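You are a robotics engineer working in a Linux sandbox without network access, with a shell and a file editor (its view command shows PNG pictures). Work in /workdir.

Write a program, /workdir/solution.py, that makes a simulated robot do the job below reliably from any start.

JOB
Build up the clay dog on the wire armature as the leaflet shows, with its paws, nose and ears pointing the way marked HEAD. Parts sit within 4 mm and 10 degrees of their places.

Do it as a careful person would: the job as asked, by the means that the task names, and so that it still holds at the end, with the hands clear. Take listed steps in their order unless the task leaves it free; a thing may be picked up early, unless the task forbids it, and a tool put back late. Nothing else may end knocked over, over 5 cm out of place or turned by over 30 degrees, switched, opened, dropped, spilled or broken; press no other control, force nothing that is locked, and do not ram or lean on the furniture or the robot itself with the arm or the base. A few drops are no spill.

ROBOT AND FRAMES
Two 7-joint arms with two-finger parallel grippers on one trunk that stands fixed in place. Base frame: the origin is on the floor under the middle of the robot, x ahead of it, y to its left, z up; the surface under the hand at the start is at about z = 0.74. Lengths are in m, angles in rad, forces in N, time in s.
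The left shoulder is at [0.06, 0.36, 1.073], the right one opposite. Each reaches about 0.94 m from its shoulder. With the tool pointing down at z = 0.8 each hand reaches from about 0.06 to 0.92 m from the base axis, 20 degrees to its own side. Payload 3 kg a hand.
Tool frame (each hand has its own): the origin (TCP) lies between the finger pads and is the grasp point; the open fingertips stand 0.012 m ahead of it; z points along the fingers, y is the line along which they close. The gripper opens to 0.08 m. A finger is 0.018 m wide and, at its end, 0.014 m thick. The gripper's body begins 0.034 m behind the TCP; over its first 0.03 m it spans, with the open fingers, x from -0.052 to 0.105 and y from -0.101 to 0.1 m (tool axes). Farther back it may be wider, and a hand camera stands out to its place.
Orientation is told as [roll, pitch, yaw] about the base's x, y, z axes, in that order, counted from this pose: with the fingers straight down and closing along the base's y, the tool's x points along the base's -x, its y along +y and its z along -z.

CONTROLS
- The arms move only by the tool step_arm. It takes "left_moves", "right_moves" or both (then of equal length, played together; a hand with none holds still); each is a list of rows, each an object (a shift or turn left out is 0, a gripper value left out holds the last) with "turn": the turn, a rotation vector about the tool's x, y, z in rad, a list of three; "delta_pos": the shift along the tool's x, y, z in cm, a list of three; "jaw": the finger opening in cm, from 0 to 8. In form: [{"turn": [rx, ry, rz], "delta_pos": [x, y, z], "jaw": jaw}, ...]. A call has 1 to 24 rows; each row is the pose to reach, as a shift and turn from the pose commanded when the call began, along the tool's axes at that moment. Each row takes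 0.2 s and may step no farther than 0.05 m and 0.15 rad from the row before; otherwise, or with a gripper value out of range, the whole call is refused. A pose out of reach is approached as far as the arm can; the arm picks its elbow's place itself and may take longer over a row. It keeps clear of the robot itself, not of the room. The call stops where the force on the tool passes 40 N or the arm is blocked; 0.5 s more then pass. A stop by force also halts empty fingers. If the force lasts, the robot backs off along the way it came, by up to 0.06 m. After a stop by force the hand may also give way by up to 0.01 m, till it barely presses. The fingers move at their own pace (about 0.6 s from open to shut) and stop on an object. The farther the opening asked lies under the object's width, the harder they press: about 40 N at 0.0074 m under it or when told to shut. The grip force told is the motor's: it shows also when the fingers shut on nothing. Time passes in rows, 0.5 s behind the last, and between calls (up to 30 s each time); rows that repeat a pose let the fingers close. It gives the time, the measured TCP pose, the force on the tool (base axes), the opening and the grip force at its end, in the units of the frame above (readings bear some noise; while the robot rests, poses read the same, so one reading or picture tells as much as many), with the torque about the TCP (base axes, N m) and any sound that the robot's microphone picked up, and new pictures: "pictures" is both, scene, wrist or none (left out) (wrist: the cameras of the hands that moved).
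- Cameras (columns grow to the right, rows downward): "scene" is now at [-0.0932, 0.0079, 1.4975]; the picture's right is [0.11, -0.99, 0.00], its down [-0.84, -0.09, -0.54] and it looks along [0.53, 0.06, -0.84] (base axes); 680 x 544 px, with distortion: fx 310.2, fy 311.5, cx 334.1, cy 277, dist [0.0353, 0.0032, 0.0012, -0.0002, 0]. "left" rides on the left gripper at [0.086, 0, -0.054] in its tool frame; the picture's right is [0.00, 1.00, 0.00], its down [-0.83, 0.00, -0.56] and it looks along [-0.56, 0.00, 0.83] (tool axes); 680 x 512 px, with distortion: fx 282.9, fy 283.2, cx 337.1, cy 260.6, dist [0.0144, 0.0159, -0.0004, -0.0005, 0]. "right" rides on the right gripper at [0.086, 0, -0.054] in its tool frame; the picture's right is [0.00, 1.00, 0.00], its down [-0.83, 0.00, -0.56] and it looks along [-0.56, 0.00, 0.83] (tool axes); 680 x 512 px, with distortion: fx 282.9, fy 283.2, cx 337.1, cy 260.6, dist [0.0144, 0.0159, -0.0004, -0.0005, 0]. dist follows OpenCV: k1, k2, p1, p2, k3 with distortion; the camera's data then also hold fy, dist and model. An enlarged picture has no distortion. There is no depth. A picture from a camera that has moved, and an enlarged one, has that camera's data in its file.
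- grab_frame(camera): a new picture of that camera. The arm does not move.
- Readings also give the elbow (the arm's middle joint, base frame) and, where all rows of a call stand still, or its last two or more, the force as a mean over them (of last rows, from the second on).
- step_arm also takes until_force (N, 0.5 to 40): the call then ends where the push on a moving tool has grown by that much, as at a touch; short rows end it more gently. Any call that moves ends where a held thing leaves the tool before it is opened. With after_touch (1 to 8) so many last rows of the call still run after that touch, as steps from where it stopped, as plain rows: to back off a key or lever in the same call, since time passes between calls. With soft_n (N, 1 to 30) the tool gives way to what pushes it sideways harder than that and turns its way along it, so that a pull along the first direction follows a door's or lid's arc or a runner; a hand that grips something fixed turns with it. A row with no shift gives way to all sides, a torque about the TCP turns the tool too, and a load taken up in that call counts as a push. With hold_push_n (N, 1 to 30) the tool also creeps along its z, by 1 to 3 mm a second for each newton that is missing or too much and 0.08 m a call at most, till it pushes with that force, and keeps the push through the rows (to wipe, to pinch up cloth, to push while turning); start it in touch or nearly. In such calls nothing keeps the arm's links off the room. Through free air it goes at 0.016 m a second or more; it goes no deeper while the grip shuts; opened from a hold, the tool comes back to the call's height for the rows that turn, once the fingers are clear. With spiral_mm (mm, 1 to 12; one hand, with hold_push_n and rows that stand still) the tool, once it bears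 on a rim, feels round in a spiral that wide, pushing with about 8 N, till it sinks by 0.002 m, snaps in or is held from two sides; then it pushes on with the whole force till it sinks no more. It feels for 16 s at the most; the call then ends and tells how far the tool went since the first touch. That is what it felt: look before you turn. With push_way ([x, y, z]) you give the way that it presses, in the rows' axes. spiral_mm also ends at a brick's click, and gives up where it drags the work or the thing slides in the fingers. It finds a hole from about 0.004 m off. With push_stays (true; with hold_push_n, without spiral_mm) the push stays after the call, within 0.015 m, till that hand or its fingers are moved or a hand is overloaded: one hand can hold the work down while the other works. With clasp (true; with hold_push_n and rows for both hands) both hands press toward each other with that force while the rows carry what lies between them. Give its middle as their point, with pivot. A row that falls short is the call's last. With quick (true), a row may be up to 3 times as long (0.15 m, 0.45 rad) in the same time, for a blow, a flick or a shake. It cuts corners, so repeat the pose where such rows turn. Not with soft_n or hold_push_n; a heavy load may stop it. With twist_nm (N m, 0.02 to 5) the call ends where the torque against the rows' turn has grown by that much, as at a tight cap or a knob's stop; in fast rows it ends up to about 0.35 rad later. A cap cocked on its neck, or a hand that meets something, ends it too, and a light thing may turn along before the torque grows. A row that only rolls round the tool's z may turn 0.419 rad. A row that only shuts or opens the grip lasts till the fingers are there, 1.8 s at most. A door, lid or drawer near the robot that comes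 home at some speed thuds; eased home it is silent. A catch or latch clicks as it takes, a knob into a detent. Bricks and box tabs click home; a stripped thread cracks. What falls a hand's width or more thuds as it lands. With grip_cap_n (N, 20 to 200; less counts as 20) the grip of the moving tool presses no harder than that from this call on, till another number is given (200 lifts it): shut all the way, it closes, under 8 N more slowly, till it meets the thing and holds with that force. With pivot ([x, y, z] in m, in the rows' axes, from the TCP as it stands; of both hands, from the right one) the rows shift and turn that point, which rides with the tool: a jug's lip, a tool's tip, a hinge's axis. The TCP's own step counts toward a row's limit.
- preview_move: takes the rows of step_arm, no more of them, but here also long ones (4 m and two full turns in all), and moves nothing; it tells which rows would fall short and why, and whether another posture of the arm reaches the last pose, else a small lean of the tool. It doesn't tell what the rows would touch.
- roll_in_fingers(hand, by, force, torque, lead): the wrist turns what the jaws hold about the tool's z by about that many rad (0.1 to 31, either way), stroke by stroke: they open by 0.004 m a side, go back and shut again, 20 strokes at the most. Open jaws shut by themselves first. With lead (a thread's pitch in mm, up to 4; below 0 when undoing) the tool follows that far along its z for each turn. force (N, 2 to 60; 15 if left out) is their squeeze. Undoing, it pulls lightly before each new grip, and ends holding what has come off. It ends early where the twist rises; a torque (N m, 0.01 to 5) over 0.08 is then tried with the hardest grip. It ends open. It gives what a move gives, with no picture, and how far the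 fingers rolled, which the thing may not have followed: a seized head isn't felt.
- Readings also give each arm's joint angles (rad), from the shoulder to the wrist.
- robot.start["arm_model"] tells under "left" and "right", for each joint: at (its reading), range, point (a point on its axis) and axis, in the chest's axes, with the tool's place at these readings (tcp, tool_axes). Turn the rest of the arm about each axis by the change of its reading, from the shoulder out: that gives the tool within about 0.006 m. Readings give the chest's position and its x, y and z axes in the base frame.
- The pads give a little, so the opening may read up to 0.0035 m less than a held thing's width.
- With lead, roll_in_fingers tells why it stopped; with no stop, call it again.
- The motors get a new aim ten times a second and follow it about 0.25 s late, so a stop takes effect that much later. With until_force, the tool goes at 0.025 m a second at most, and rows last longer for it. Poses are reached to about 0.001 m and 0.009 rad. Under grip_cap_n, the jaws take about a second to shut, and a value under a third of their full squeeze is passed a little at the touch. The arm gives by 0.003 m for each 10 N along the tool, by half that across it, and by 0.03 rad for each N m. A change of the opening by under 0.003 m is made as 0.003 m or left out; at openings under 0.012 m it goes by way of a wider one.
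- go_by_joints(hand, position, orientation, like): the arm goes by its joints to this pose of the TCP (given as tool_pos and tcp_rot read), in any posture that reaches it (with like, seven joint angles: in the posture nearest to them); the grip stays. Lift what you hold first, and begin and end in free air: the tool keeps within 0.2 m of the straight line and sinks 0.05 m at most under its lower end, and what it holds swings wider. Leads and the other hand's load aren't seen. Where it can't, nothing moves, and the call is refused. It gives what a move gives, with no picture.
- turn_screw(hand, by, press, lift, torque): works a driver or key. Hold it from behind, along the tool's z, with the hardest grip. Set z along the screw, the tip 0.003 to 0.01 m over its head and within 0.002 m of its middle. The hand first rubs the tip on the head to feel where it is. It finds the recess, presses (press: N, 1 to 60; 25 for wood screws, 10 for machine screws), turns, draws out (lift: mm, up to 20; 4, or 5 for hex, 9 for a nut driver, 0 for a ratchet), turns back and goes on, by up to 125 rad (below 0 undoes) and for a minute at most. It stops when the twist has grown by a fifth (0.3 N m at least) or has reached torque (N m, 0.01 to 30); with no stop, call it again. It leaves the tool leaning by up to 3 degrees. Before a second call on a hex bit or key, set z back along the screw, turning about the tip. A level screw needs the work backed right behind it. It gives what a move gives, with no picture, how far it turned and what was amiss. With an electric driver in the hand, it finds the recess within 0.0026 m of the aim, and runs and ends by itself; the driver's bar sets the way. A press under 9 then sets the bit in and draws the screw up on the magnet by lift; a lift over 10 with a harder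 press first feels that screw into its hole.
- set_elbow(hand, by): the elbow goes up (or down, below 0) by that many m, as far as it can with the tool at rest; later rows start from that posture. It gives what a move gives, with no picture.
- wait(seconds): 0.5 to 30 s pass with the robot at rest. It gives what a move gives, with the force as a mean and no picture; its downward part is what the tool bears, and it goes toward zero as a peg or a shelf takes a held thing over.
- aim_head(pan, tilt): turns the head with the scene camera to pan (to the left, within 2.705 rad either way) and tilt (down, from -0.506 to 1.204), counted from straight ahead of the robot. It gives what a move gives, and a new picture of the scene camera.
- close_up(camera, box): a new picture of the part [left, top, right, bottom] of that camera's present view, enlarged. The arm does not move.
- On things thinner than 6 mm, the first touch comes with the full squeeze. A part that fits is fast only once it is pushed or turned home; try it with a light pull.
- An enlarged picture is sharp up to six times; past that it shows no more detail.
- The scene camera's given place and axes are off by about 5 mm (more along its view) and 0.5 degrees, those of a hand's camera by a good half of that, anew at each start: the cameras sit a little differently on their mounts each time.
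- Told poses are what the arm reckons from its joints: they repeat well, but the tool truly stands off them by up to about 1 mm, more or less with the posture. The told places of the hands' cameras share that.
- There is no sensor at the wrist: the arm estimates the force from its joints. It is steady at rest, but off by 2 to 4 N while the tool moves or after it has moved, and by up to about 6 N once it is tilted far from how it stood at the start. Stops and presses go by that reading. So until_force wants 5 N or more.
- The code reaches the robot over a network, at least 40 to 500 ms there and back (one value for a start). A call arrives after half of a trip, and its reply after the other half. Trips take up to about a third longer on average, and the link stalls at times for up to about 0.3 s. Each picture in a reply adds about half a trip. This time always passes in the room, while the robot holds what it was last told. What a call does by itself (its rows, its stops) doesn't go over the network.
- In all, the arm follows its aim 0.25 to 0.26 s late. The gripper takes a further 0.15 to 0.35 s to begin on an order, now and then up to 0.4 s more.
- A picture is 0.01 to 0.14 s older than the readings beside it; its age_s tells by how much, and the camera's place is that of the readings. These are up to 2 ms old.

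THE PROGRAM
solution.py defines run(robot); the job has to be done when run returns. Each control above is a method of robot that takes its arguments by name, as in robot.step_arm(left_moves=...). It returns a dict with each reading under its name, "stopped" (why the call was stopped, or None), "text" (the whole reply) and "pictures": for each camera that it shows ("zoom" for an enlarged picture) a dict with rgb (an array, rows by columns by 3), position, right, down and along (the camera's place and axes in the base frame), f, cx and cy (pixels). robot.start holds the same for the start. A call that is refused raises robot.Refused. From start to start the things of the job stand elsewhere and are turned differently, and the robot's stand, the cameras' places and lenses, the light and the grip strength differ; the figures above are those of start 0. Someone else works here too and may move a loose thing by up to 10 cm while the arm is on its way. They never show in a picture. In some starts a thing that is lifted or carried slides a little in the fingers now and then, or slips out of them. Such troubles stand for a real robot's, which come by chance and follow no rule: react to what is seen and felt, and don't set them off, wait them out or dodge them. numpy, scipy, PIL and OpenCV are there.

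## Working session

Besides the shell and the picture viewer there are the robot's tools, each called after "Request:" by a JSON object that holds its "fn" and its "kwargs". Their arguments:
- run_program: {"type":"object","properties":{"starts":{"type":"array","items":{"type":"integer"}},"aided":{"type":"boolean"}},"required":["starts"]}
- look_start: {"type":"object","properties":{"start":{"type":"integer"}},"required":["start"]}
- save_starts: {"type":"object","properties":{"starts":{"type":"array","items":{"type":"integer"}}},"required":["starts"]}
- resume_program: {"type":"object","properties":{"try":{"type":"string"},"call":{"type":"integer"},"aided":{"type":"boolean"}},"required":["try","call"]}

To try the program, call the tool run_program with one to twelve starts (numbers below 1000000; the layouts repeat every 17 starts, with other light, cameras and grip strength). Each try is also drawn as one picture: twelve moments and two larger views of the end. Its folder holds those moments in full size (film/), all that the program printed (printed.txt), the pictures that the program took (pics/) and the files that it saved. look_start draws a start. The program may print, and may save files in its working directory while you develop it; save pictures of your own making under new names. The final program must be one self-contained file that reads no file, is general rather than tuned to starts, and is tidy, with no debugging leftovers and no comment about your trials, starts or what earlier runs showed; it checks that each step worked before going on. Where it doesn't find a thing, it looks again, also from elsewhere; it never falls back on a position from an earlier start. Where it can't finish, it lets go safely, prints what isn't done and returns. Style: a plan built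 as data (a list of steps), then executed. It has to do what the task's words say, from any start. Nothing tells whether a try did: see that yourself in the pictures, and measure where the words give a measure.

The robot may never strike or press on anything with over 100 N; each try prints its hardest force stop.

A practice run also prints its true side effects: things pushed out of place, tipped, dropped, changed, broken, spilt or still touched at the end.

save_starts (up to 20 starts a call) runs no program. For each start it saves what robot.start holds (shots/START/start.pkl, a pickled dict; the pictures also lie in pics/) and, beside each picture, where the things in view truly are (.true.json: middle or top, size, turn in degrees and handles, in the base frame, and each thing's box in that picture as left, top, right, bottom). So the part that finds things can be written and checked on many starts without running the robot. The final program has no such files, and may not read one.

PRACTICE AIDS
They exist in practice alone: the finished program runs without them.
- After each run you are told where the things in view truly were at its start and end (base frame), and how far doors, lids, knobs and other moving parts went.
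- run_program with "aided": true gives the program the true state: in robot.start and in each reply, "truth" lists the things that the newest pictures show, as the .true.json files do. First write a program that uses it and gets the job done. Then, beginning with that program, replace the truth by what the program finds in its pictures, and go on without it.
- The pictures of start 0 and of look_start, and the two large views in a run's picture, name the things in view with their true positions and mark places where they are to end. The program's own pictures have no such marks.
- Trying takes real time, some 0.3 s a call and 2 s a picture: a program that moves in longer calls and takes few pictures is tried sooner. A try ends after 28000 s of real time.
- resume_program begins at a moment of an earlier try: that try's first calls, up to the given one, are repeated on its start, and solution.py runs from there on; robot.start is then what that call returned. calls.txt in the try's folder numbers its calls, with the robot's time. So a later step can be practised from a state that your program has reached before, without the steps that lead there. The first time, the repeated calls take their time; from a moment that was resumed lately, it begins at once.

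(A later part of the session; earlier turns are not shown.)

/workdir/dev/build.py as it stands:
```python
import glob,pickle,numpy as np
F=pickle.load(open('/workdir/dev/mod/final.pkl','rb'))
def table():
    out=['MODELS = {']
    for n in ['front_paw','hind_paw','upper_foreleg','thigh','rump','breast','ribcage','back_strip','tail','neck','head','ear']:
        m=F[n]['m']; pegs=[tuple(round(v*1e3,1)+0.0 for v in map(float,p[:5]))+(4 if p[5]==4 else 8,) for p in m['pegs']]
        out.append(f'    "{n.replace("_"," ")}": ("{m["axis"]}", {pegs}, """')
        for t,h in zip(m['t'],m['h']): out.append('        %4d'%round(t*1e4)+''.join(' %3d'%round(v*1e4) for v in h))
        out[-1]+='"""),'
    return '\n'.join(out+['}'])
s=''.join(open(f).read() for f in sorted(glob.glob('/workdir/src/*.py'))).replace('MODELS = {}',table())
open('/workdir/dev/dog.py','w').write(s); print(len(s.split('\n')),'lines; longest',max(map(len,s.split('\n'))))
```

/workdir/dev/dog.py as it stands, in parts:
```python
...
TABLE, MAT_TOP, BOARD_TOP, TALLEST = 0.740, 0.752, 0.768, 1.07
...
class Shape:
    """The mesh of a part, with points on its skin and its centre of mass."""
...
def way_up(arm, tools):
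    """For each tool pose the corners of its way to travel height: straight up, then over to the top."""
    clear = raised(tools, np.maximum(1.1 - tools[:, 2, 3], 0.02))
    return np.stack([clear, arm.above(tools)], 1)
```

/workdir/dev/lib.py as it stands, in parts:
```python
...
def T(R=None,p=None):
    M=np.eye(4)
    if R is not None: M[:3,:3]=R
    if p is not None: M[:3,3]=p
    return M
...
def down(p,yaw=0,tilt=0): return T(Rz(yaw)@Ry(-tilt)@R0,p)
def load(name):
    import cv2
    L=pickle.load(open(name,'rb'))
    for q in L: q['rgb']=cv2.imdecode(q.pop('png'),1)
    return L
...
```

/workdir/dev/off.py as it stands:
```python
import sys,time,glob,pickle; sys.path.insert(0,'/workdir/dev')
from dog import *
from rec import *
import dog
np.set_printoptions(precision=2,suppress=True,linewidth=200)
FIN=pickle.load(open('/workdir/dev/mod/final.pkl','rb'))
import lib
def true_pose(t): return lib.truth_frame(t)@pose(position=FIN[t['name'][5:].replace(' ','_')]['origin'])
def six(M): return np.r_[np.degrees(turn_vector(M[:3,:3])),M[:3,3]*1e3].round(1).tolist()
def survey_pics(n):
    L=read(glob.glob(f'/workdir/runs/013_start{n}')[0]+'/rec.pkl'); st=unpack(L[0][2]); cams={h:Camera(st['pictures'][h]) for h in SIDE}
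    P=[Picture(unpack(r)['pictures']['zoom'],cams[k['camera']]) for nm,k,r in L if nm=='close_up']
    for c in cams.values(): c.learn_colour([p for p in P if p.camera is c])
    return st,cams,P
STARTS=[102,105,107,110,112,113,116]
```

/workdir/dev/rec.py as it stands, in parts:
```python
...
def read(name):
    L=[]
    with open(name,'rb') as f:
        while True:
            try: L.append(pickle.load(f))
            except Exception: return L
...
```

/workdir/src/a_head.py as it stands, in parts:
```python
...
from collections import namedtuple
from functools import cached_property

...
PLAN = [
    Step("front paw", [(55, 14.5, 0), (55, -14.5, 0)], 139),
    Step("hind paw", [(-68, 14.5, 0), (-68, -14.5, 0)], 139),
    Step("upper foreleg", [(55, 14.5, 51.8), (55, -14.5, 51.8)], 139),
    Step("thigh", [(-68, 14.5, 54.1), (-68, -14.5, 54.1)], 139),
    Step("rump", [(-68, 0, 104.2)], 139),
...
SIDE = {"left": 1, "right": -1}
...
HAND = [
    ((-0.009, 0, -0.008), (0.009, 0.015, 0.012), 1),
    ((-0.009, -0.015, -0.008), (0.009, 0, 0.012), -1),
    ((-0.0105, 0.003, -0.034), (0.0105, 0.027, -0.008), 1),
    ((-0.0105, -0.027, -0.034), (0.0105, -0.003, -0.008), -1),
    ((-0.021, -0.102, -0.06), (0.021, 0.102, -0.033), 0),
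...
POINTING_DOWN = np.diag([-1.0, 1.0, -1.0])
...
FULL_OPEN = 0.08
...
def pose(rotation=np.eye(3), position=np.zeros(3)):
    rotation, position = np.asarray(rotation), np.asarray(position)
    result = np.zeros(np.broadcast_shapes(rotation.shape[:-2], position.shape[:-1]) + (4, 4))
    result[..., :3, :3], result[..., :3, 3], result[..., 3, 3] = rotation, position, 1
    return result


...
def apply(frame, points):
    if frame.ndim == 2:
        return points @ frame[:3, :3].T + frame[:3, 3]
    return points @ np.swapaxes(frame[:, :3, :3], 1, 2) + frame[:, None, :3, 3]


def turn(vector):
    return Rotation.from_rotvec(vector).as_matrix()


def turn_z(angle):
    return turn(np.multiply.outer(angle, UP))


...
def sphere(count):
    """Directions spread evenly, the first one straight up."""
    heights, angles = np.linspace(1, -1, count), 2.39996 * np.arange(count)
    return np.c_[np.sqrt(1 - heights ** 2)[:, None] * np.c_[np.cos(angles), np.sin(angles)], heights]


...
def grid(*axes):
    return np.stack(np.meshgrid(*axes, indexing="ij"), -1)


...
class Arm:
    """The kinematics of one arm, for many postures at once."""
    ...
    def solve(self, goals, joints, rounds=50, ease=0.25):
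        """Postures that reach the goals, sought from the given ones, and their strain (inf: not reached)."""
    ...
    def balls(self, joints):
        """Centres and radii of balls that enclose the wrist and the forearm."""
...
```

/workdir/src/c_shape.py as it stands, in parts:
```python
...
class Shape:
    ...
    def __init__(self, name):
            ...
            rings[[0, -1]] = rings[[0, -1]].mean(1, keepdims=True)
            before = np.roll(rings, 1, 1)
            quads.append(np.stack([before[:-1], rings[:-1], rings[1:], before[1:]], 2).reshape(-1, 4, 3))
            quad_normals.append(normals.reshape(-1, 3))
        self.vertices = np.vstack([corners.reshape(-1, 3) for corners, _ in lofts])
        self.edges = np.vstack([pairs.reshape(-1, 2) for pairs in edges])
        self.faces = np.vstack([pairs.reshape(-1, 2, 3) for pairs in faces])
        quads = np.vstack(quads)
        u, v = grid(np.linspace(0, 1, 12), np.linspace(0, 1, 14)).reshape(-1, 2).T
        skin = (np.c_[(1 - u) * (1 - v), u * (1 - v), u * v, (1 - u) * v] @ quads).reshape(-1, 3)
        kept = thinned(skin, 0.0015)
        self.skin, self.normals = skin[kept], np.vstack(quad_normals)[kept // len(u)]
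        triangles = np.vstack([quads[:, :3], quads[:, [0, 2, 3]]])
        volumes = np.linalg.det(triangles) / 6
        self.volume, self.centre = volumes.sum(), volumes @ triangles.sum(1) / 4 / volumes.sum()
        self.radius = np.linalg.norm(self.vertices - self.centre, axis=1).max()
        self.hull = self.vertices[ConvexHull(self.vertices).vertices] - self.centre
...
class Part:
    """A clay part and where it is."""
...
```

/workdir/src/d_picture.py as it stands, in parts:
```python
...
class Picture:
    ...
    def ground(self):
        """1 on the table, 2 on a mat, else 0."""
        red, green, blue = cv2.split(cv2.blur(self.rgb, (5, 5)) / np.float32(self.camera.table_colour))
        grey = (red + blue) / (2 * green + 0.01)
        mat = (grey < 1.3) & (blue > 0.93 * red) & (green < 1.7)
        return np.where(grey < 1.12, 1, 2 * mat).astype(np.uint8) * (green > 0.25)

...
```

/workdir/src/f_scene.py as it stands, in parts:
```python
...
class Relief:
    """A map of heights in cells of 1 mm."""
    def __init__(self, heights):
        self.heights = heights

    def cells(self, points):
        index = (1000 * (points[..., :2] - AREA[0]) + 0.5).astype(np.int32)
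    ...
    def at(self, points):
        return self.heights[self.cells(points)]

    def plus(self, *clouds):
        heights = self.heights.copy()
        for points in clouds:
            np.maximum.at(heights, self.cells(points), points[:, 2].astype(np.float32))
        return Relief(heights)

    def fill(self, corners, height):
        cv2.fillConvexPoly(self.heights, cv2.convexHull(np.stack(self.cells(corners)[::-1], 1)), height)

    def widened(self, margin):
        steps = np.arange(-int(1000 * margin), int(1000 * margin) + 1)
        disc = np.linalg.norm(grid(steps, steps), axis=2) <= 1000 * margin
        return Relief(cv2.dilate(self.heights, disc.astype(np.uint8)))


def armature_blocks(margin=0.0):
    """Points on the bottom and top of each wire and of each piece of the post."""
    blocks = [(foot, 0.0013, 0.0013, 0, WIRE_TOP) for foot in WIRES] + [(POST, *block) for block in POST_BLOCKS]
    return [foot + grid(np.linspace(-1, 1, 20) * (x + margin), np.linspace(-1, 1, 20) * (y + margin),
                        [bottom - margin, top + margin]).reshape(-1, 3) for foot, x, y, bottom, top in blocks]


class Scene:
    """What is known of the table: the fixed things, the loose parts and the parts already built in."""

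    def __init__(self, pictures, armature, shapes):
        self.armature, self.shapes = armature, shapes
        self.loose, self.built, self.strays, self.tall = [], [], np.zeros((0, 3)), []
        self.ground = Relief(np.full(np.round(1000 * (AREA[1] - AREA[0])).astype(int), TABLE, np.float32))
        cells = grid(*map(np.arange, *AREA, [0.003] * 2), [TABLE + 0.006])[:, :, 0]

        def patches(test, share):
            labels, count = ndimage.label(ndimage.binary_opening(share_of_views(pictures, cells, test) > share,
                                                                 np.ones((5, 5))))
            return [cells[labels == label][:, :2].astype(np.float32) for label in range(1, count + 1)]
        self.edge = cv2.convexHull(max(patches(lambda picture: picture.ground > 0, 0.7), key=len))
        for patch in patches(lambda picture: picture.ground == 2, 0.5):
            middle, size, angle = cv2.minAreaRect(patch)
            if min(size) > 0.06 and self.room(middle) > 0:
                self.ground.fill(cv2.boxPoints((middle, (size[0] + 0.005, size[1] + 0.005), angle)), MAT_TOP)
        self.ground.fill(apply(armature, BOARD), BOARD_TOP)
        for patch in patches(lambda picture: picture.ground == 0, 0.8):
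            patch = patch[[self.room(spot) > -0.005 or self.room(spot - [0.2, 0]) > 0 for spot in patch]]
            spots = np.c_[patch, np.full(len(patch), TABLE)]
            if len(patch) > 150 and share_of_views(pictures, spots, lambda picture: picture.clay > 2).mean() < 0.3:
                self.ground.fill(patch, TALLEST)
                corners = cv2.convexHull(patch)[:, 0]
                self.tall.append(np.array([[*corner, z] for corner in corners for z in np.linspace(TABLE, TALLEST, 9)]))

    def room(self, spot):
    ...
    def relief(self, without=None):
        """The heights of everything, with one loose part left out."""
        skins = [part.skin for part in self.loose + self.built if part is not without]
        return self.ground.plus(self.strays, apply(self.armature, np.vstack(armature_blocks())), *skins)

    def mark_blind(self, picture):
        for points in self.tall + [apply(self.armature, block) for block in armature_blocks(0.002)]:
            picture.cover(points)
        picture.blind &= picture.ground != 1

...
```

View /workdir/v/a.png

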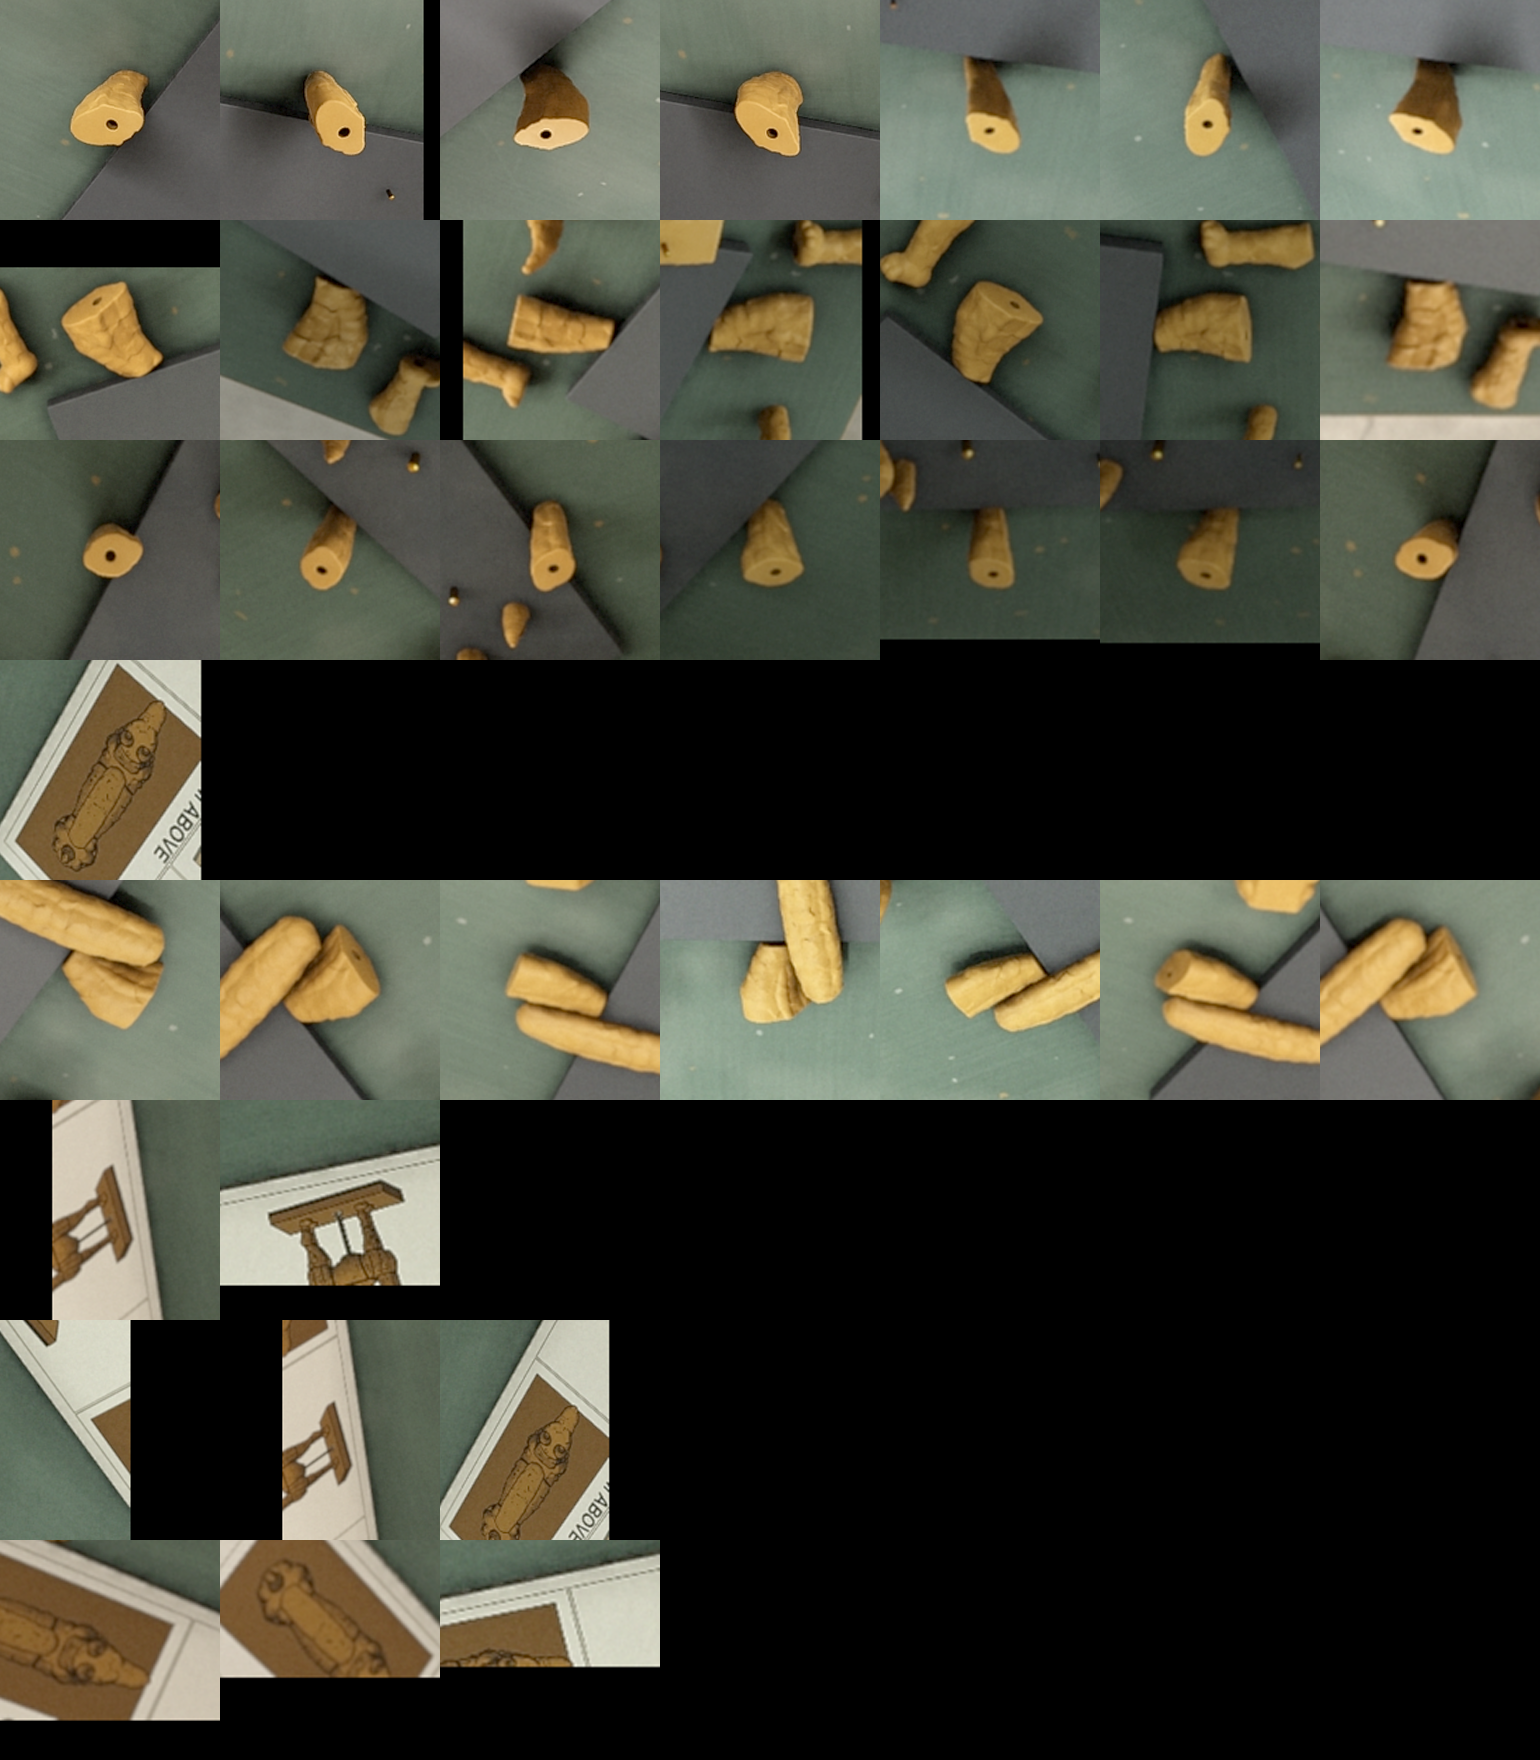

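```bash
cd /workdir && python3 - <<'E'
s=open('src/f_scene.py').read()
s=s.replace('''                self.ground.fill(cv2.boxPoints((middle, (size[0] + 0.005, size[1] + 0.005), angle)), MAT_TOP)
''','''                corners = cv2.boxPoints((middle, (size[0] + 0.005, size[1] + 0.005), angle))
                self.ground.fill(corners, MAT_TOP)
                self.screens += [prism(side, MAT_TOP) for side in zip(corners, np.roll(corners, 1, 0))]
''')
s=s.replace('''                corners = cv2.convexHull(patch)[:, 0]
                self.tall.append(np.array([[*corner, z] for corner in corners for z in np.linspace(TABLE, TALLEST, 9)]))
''','''                self.screens.append(prism(cv2.convexHull(patch)[:, 0], TALLEST))
''')
s=s.replace("self.loose, self.built, self.strays, self.tall = [], [], np.zeros((0, 3)), []","self.loose, self.built, self.strays, self.screens = [], [], np.zeros((0, 3)), []").replace("self.tall +","self.screens +")
s=s.replace("class Scene:",'''def prism(corners, top):
    return np.array([[*corner, height] for corner in corners for height in np.linspace(TABLE, top, 9)])


class Scene:''').replace("mean() < 0.3:","mean() < 0.5:")
open('src/f_scene.py','w').write(s)
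E
python3 dev/build.py; cd dev; export OMP_NUM_THREADS=1 OPENBLAS_NUM_THREADS=1; python3 v6.py 102 107 113 116
```

```text
1094 lines; longest 147
102 17 0.7 7.8
  worst ok [2.24 2.36] ['ear as ear 1.3mm 43deg m0.77 tilt0'] extra [('ear', array([0.38, 0.35, 0.75]), np.float64(0.84))] strays 58
107 17 0.7 7.4
  worst ok [1.35 2.57] [] extra [('ear', array([0.46, 0.18, 0.75]), np.float64(0.87))] strays 111
113 17 0.7 9.4
  worst ok [2.44 2.73] ['thigh as thigh 0.0mm 1deg m0.54 tilt86', 'ear as ear 1.1mm 8deg m0.93 tilt0'] extra [('ear', array([0.78, 0.37, 0.75]), np.float64(0.88))] strays 1785
116 17 0.7 7.1
  worst ok [2.05 4.77] [] extra [('ear', array([0.4 , 0.42, 0.76]), np.float64(0.91))] strays 61
```

View /workdir/v/a.png

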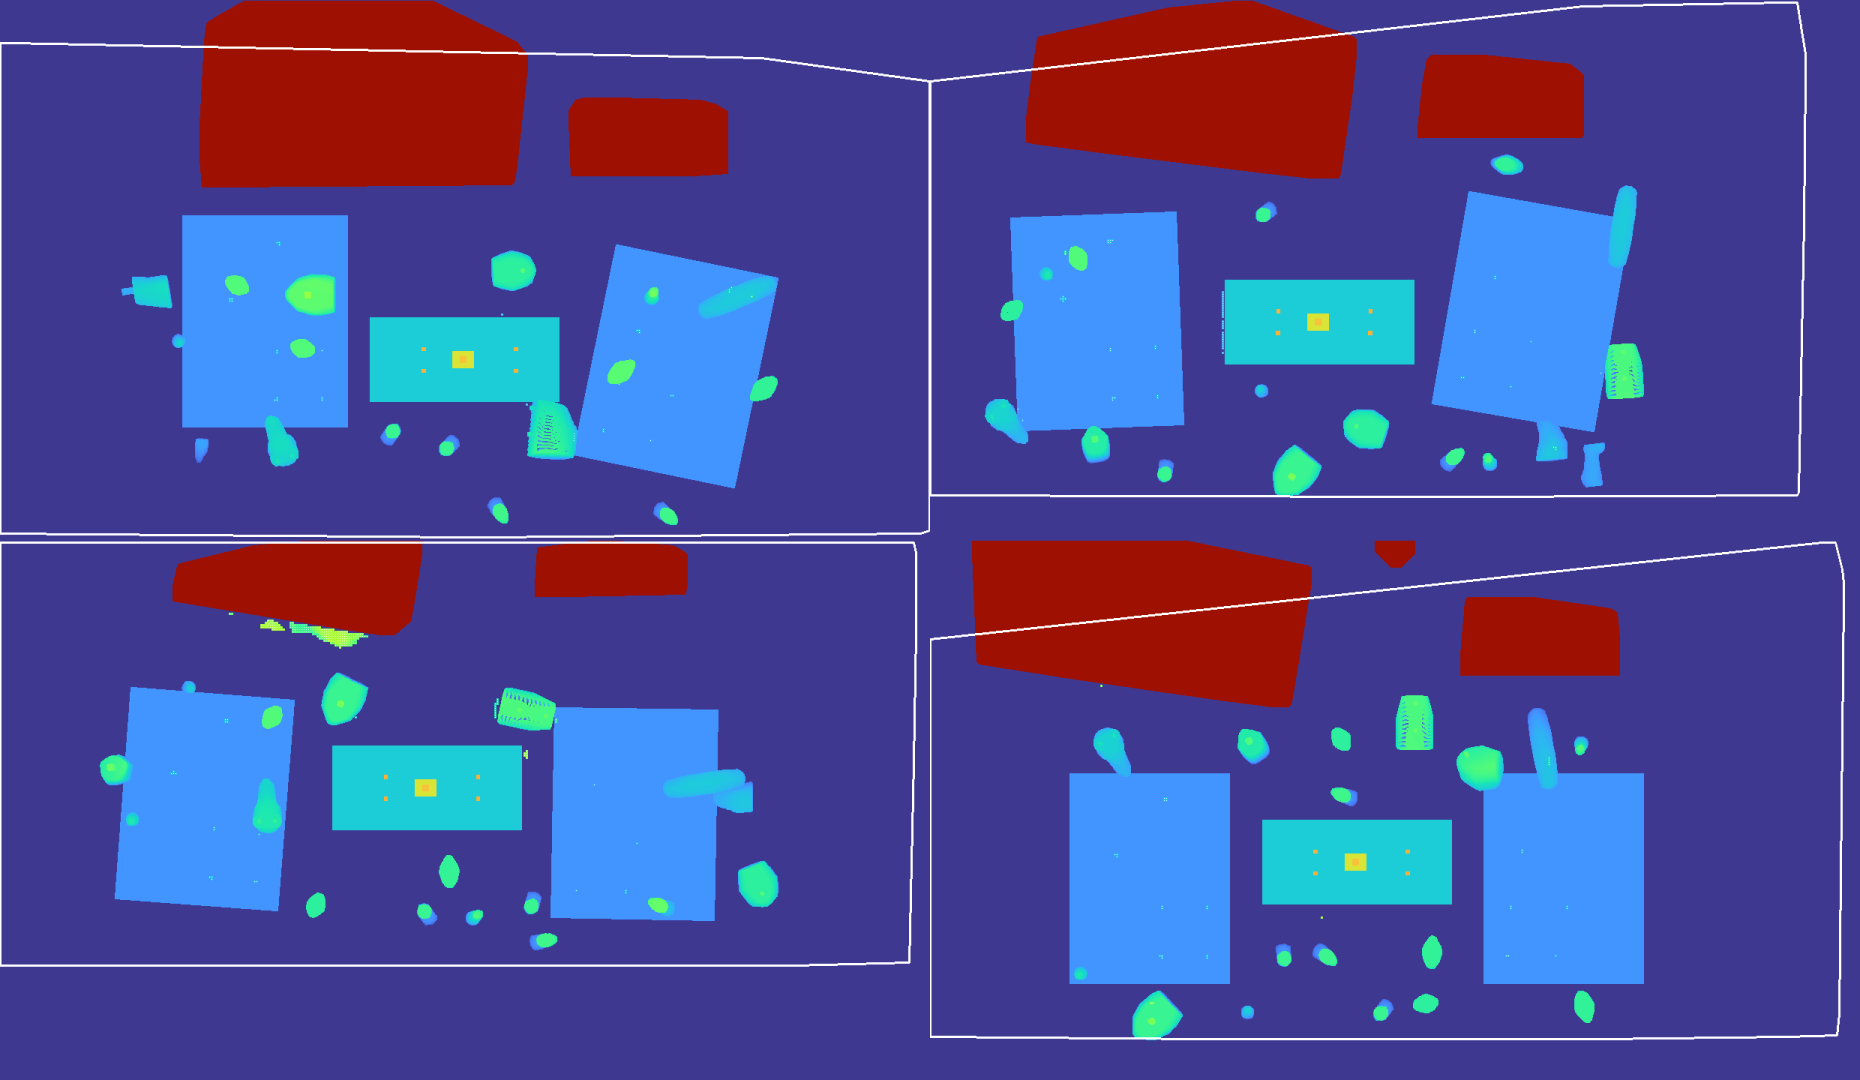

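```bash
cd /workdir && sed -i 's/grid(np.linspace(0, 1, 12), np.linspace(0, 1, 14))/grid(np.linspace(0, 1, 40), np.linspace(0, 1, 16))/' src/c_shape.py && cat > src/k_plan.py <<'E'


# ------------------------------------------------------------------------------------ choosing grips

Move = namedtuple("Move", "cost hand grip width opening joints goal")


def hand_skin(boxes, spacing):
    """Rows of: a point on the hand, the normal there, and the way that it moves as the fingers open."""
    rows = []
    for low, high, finger in boxes:
        lines = [np.linspace(start, end, int((end - start) / spacing) + 2) for start, end in zip(low, high)]
        for axis in range(3):
            for side, level in ((-1, low[axis]), (1, high[axis])):
                face = grid(*lines[:axis], [level], *lines[axis + 1:]).reshape(-1, 3)
                rows.append(np.c_[face, np.tile([*side * np.eye(3)[axis], 0, finger / 2, 0], (len(face), 1))])
    return np.vstack(rows)


FINGER_SKIN, BODY_SKIN = hand_skin(HAND[:4], 0.004), hand_skin(HAND[4:], 0.009)
TOOL_AXES = np.concatenate([
    (turn_z(np.radians(np.arange(0, 360, step)))[:, None] @ turn([np.radians(roll), 0, 0])
     @ turn(np.outer(np.radians(np.arange(0, 360, 15)), [0, 1, 0])) @ POINTING_DOWN).reshape(-1, 3, 3)
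    for roll, step in [(0, 7.5)] + [(side * roll, 15) for roll in range(15, 90, 15) for side in (-1, 1)]])


@lru_cache(maxsize=4000)
def contacts(shape, index):
    """The best grips on a part with these tool axes: tool poses in its frame, widths and costs."""
    axes = TOOL_AXES[index]
    (x, y, z), normals = ((shape.skin - shape.centre) @ axes).T, shape.normals @ axes
    across, along = np.arange(x.min(), x.max(), 0.003), z.min() + np.arange(-0.006, 0.029, 0.003)
    pad_middles, means, overhang = grid(across, along + 0.002), [], []
    for side in (1, -1):
        on = side * normals[:, 1] > -0.1
        in_line, ahead = np.abs(x[on] - across[:, None]) < 0.009, z[on, None] - along
        weights = in_line * np.exp(side * y[on] / 0.0005)
        values = np.stack([np.ones(len(x)), side * y, x, z, x ** 2 + z ** 2, *normals.T[::2]])[:, None, on]
        sums = (weights * values) @ (np.abs(ahead - 0.002) < 0.01) + 1e-90
        means.append(np.moveaxis(sums[1:] / sums[0], 0, 2))
        overhang.append(0.0005 * np.log((weights @ (ahead < -0.008) + 1e-90) / sums[0]))
    means = np.array(means)
    depth, spot = means[..., 0], means[..., 1:3]
    width = depth.sum(0) + 0.001
    slope = np.linalg.norm(means[..., 4:], axis=-1).max(0)
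    skew = np.linalg.norm(spot[0] - spot[1], axis=-1) / width.clip(0.005)
    patch = np.sqrt(np.abs(means[..., 3] - (spot ** 2).sum(-1))).mean(0)
    off_pad = np.abs(spot.mean(0) - pad_middles).max(-1) / 0.0095
    lever = np.linalg.norm(spot.mean(0), axis=-1)
    cost = 10 * slope ** 2 + 15 * skew ** 2 + 2 * np.exp(-patch / 0.004) + 2 * off_pad ** 4 + 1.2e6 * shape.volume * lever
    usable = (slope < 0.5) & (skew < 0.35) & (off_pad < 0.9) & (width > 0.008) & (width < 0.072)
    usable &= np.max(overhang, 0) < 0.002
    best = np.argsort(cost[usable])[:48]
    points = np.dstack([pad_middles[..., 0], (depth[0] - depth[1]) / 2, pad_middles[..., 1] - 0.002])[usable][best]
    return points @ axes.T + shape.centre, width[usable][best], cost[usable][best]


class Place:
    """A pose of a part among other things, to which the hand comes straight down.

    Where a wire is in the hand's way, the part may be let go up to "drop" above that pose."""

    MARGINS = {0.0045: 0, 0.003: 0.7, 0.0015: 2.2}

    def __init__(self, shape, frame, relief, drop=0.0):
        self.shape, self.frame, self.relief, self.drop = shape, frame, relief, drop

    @cached_property
    def own(self):
        return Relief(np.zeros_like(self.relief.heights)).plus(apply(self.frame, self.shape.skin))

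    def awkwardness(self, axes):
        """The cost of the hand's lean here, for tool axes in the part's frame."""
        _, roll, upright = np.moveaxis(self.frame[2, :3] @ axes, -1, 0)
        return np.where((upright < -0.47) & (np.abs(roll) < 0.43), 3 * (1 + upright) + 20 * roll ** 2, np.inf)

    def judge(self, axes, points, widths):
        """For grips with the same tool axes: their cost here, the opening needed and the drop."""
        rotation, points = self.frame[:3, :3] @ axes, apply(self.frame, points)

        def lift(relief, skin, chosen, openings):
            skin = skin[skin[:, 3:6] @ rotation[2] < -0.01]
            spots = points[chosen, None] + skin[:, :3] @ rotation.T + openings[:, None, None] * (skin[:, 6:] @ rotation.T)
            return (relief.at(spots) - spots[..., 2]).max(1) + 0.002
        result, live = np.tile([np.inf, 0, 0], (len(points), 1)), np.arange(len(points))
        needed = lift(self.relief.widened(0.0015), FINGER_SKIN, live, widths).clip(0)
        live = live[needed <= self.drop]
        needed[live] = np.maximum(needed[live], lift(self.relief.widened(0.006), BODY_SKIN, live, widths[live]) + 0.002)
        live = live[needed[live] <= self.drop]
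        live = live[lift(self.own.widened(0.003), BODY_SKIN, live, widths[live]) < -0.001]
        for margin, penalty in self.MARGINS.items():
            for extra in (0.003, 0.011):
                chosen = live[result[live, 0] > penalty]
                openings = np.minimum(widths[chosen] + 2 * margin + extra, FULL_OPEN)
                drops = np.maximum(needed[chosen], lift(self.relief.widened(margin), FINGER_SKIN, chosen, openings))
                costs = penalty + 250 * drops
                better = (drops <= self.drop) & (costs < result[chosen, 0])
                better &= lift(self.own.widened(margin), FINGER_SKIN, chosen, openings) < 0
                result[chosen[better]] = np.c_[costs, openings, drops][better]
        return result.T

    def postures(self, arm, grips):
        """For each grip the posture at travel height from which the arm comes down, and the cost."""
        tools = self.frame @ grips
        joints, strain = arm.best(tools)
        strain[self.relief.touches(*arm.balls(joints))] = np.inf
        for goals in np.swapaxes(way_up(arm, tools), 0, 1):
            before = joints
            joints, there = arm.solve(goals, joints, 30, ease=0.1)
            strain = np.where(np.abs(joints - before).max(1) < 1.5, np.maximum(strain, there), np.inf)
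        return joints, np.where(strain < 8, 0.5 * strain, np.inf)


def find_move(arms, start, goal, limit=22.0, shunned=()):
    """The cheapest move of a part from one place to the other; None if none costs less than the limit."""
    leans = start.awkwardness(TOOL_AXES) + goal.awkwardness(TOOL_AXES)
    best = None
    for batch in np.array_split(np.argsort(leans), len(leans) // 120):
        options = []
        for index in batch[leans[batch] + 2 < limit]:
            axes, (points, widths, costs) = TOOL_AXES[index], contacts(start.shape, index)
            costs = costs + leans[index] + sum(6 * (np.sum(axes * other[:3, :3]) > 2.85) for other in shunned)
            for place in (goal, start):
                points, widths, costs = (values[costs + 1 < limit] for values in (points, widths, costs))
                if len(costs):
                    added, openings, _ = place.judge(axes, points, widths)
                    costs = costs + added
            if len(costs) and costs.min() + 1 < limit:
                pick = costs.argmin()
                options.append((costs[pick], pose(axes, points[pick]), widths[pick], openings[pick]))
        for hand, arm in arms.items() if options else ():
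            grips = np.array([option[1] for option in options])
            joints, costs = start.postures(arm, grips)
            costs += goal.postures(arm, grips)[1] + [option[0] for option in options]
            pick = costs.argmin()
            if costs[pick] < limit:
                limit, best = costs[pick], Move(costs[pick], hand, *options[pick][1:], joints[pick], goal)
    return best
E
python3 - <<'E'
s=open('/workdir/src/f_scene.py').read()
s=s.replace('''        self.heights = heights

''','''        self.heights, self.wider = heights, {}

''')
a=s.index("    def widened"); b=s.index("def armature_blocks")
s=s[:a]+'''    def widened(self, margin):
        if margin not in self.wider:
            steps = np.arange(-int(1000 * margin), int(1000 * margin) + 1)
            disc = np.linalg.norm(grid(steps, steps), axis=2) <= 1000 * margin
            self.wider[margin] = Relief(cv2.dilate(self.heights, disc.astype(np.uint8)))
        return self.wider[margin]

    def touches(self, centres, radii):
        """For each set of balls, whether one of them reaches down into the relief."""
        spots = centres[:, :, None] + radii[:, None, None] * sphere(300)[140:]
        return (self.widened(0.006).at(spots) > spots[..., 2]).any((1, 2))


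'''+s[b:]
open('/workdir/src/f_scene.py','w').write(s)
s=open('/workdir/src/a_head.py').read()
s=s.replace("import cached_property","import cached_property, lru_cache")
open('/workdir/src/a_head.py','w').write(s)
E
python3 dev/build.py; cd dev; export OMP_NUM_THREADS=1 OPENBLAS_NUM_THREADS=1; (python3 v6.py 110 112 113 116 > /tmp/o2 &  sleep 1; python3 v6.py 102 105 107 >/tmp/o1; wait); cat > p1.py <<'E'
from off import *
def desc(m,start):
    out=''
    for pl in (start,m.goal):
        R=pl.frame[:3,:3]@m.grip[:3,:3]; c,o,d=pl.judge(m.grip[:3,:3],m.grip[None,:3,3],np.array([m.width]))[:,0]
        out+=' | tilt%+3.0f roll%+3.0f az%4.0f c%.1f drop%.0f'%(np.degrees(np.arctan2(R[2,0],-R[2,2])),np.degrees(np.arcsin(R[2,1])),np.degrees(np.arctan2(-R[0,1],R[1,1]))*-1,c,d*1e3)
    return '%.1f %s w%.0f close%.0f at%s'%(m.cost,m.hand[0],m.width*1e3,np.degrees(np.arctan2(m.grip[1,1],m.grip[0,1]))%180,(m.grip[:3,3]*1e3).round().astype(int))+out
if __name__=='__main__':
  for n in sys.argv[1:]:
    S,st=pickle.load(open(f'/tmp/scene{n}.pkl','rb')); arms={h:Arm(st,h) for h in SIDE}; print(n)
    for step in PLAN:
      for seat in step.seats:
        F=S.armature@pose(position=np.array(seat)/1e3); c=[p for p in S.loose if p.shape.name==step.part]; p=c[0]; t=time.process_time()
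        rel=S.relief(p); a=Place(p.shape,p.frame,rel); b=Place(p.shape,F,rel,.06 if len(step.seats)>1 and not step.on else 0)
        m=find_move(arms,a,b); print(' %-13s %3.0f %4.1fs'%(step.part,np.degrees(np.arccos(p.frame[2,2])),time.process_time()-t),desc(m,a) if m else None,flush=True)
        S.loose.remove(p); S.built.append(Part(p.shape,F))
E
(python3 p1.py 112 >/tmp/o2 & python3 p1.py 102; wait; cat /tmp/o2)
```

```text
1239 lines; longest 147
102
 front paw       0  3.0s 6.7 l w17 close172 at[ 1  2 53] | tilt+45 roll -0 az 133 c0.0 drop0 | tilt+45 roll +0 az-173 c0.0 drop0
 front paw       0  1.7s 4.1 l w17 close7 at[ 1 -2 52] | tilt+45 roll -0 az 126 c0.0 drop0 | tilt+45 roll +0 az  -8 c0.0 drop0
 hind paw        0  2.7s 5.4 l w16 close75 at[-12   2  50] | tilt+30 roll -0 az 146 c0.0 drop0 | tilt+30 roll +0 az 105 c1.7 drop4
 hind paw        0  2.1s 4.5 l w25 close180 at[-5 -2 51] | tilt+45 roll -0 az  61 c0.0 drop0 | tilt+45 roll +0 az  -0 c0.2 drop1
 upper foreleg   0  2.6s 3.5 l w32 close0 at[-1  5 54] | tilt +0 roll +0 az  32 c0.0 drop0 | tilt +0 roll +0 az 180 c1.2 drop5
 upper foreleg   0  2.3s 3.6 l w32 close7 at[-1 -5 54] | tilt +0 roll +0 az   9 c0.0 drop0 | tilt +0 roll +0 az  -8 c1.2 drop5
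 thigh           0  2.1s 3.0 l w41 close0 at[ 3  0 55] | tilt -0 roll +0 az 142 c0.0 drop0 | tilt +0 roll +0 az 180 c0.2 drop1
 thigh           0  6.8s 7.3 l w24 close120 at[-9 -6 55] | tilt+30 roll +0 az-161 c0.0 drop0 | tilt+30 roll +0 az  60 c1.4 drop6
 rump            1  1.6s 1.8 l w56 close0 at[-1  2 34] | tilt +1 roll -0 az 177 c0.0 drop0 | tilt +0 roll +0 az 180 c0.0 drop0
 breast          1  2.7s 3.2 l w61 close180 at[ 5  1 44] | tilt -1 roll -0 az  -0 c0.0 drop0 | tilt +0 roll +0 az  -0 c0.0 drop0
 ribcage        66  0.7s None
 back strip      0  2.8s None
 tail            0  1.3s 1.5 l w12 close97 at[-6  0 38] | tilt-15 roll -0 az  16 c0.0 drop0 | tilt-15 roll +0 az  82 c0.0 drop0
 neck           94  0.7s 6.0 l w35 close0 at[ 9 -6 35] | tilt+47 roll -7 az -84 c0.0 drop0 | tilt-45 roll+15 az 180 c0.0 drop0
 head           15  2.1s 2.6 l w38 close68 at[ 7 -2 13] | tilt+15 roll +2 az   1 c0.0 drop0 | tilt+30 roll +0 az -68 c0.0 drop0
 ear            99  0.2s None
 ear             6  1.0s 4.3 l w12 close23 at[ 0 -3 27] | tilt -9 roll +0 az  95 c0.0 drop0 | tilt-15 roll +0 az -23 c0.0 drop0
112
 front paw       0  4.4s 9.1 l w18 close0 at[ 0  8 51] | tilt+30 roll +0 az  54 c0.0 drop0 | tilt+30 roll +0 az-180 c4.5 drop18
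 front paw       0  1.8s 4.1 l w17 close7 at[ 0  0 50] | tilt+45 roll -0 az  75 c0.0 drop0 | tilt+45 roll +0 az  -7 c0.3 drop1
 hind paw        0  2.6s 5.3 l w16 close75 at[-12   2  50] | tilt+30 roll -0 az 101 c0.0 drop0 | tilt+30 roll +0 az 105 c1.7 drop4
 hind paw        0  5.6s 16.5 l w17 close67 at[ 6 -4 57] | tilt-30 roll -0 az 132 c0.0 drop0 | tilt-30 roll +0 az 113 c12.5 drop47
 upper foreleg   0  2.6s 3.9 l w23 close120 at[ 4  3 51] | tilt +0 roll +0 az 144 c0.0 drop0 | tilt +0 roll +0 az  60 c1.9 drop8
 upper foreleg   0  2.3s 3.3 l w31 close7 at[-1 -3 53] | tilt+15 roll -0 az  99 c0.0 drop0 | tilt+15 roll +0 az  -7 c0.8 drop3
 thigh           0 14.4s None
 thigh           0  1.9s 3.0 l w41 close0 at[ 3  0 55] | tilt -0 roll -0 az  73 c0.0 drop0 | tilt +0 roll +0 az-180 c0.2 drop1
 rump            0  2.1s 1.5 l w48 close75 at[ 3  0 30] | tilt-15 roll -0 az  17 c0.0 drop0 | tilt-15 roll +0 az 105 c0.0 drop0
 breast          0  2.3s 3.6 l w61 close180 at[ 5 -2 44] | tilt -0 roll -0 az 150 c0.0 drop0 | tilt +0 roll +0 az   0 c0.0 drop0
 ribcage         1  4.4s 5.5 l w48 close90 at[-10  -3  42] | tilt+16 roll-15 az-137 c0.0 drop0 | tilt+15 roll-15 az  90 c0.0 drop0
 back strip      1  2.4s None
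 tail            0  0.9s 1.6 l w11 close97 at[-5  0 38] | tilt -0 roll -0 az-131 c0.0 drop0 | tilt +0 roll +0 az  83 c0.0 drop0
 neck            0  1.9s 1.8 l w33 close82 at[ 7  0 31] | tilt+15 roll +0 az -85 c0.0 drop0 | tilt+15 roll +0 az  98 c0.0 drop0
 head            1  2.0s 1.6 l w70 close0 at[17  0 16] | tilt+16 roll +0 az  40 c0.0 drop0 | tilt+15 roll +0 az-180 c0.0 drop0
 ear             1  1.1s 1.7 l w15 close120 at[ 3  2 18] | tilt+15 roll -1 az -41 c0.0 drop0 | tilt+15 roll +0 az  60 c0.0 drop0
 ear             1  1.4s 7.0 l w11 close52 at[ 2 -2 28] | tilt-15 roll +0 az  28 c0.0 drop0 | tilt-15 roll +0 az -52 c2.2 drop0
```

```bash
cd /workdir/dev; python3 - <<'E'
from off import *
s=Shape('back strip'); m=abs(s.skin[:,0])<.01
for z in np.arange(0,.015,.002): k=m&(abs(s.skin[:,2]-z)<.001); print(z,np.ptp(s.skin[k,1])*1e3,end='; ')
print()
for n in ['head','ear','ribcage','tail','neck','breast','rump','front paw','hind paw','upper foreleg','thigh']:
    s=Shape(n); print(n,' '.join('%d:[%.0f,%.0f]x%.0f'%(z*1e3,*(np.array([s.skin[k,0].min(),s.skin[k,0].max(),np.ptp(s.skin[k,1])])*1e3)) for z in np.linspace(0.001,s.skin[:,2].max()-.001,8) for k in [abs(s.skin[:,2]-z)<.001]))
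E
```

```text
0.0 21.032000996557624; 0.002 24.57590200979045; 0.004 25.95603641554943; 0.006 26.860000000000003; 0.008 26.9; 0.01 25.029939249677195; 0.012 21.042807117185472; 0.014 12.13829422359753; 
head 1:[-16,42]x34 6:[-18,48]x36 11:[-18,51]x36 16:[-18,52]x35 21:[-16,35]x35 26:[-13,21]x35 31:[-5,-2]x23 36:[-5,-2]x23
ear 1:[-7,7]x15 4:[-8,7]x15 8:[-8,6]x14 12:[-8,5]x13 16:[-8,4]x12 20:[-7,2]x9 24:[-6,0]x6 28:[-5,-1]x4
ribcage 1:[-20,22]x22 10:[-34,23]x38 19:[-40,24]x44 28:[-41,25]x48 37:[-42,26]x45 46:[-42,26]x40 55:[-43,27]x29 64:[-35,4]x3
tail 1:[-8,8]x16 9:[-10,7]x16 17:[-12,6]x15 25:[-13,3]x12 33:[-14,-1]x11 41:[-14,-4]x9 49:[-12,-5]x6 57:[-8,-4]x4
neck 1:[-18,23]x34 9:[-16,23]x33 17:[-14,23]x32 25:[-12,24]x32 33:[-10,26]x32 42:[-7,27]x30 50:[8,14]x6 58:[8,14]x6
breast 1:[-28,22]x51 10:[-27,33]x51 20:[-26,36]x51 30:[-26,37]x48 40:[-25,34]x45 50:[-24,32]x38 60:[5,11]x6 70:[5,11]x6Traceback (most recent call last):
  File "<stdin>", line 6, in <module>
  File "<stdin>", line 6, in <genexpr>
    return umr_minimum(a, axis, None, out, keepdims, initial, where)
ValueError: zero-size array to reduction operation minimum which has no identity
```

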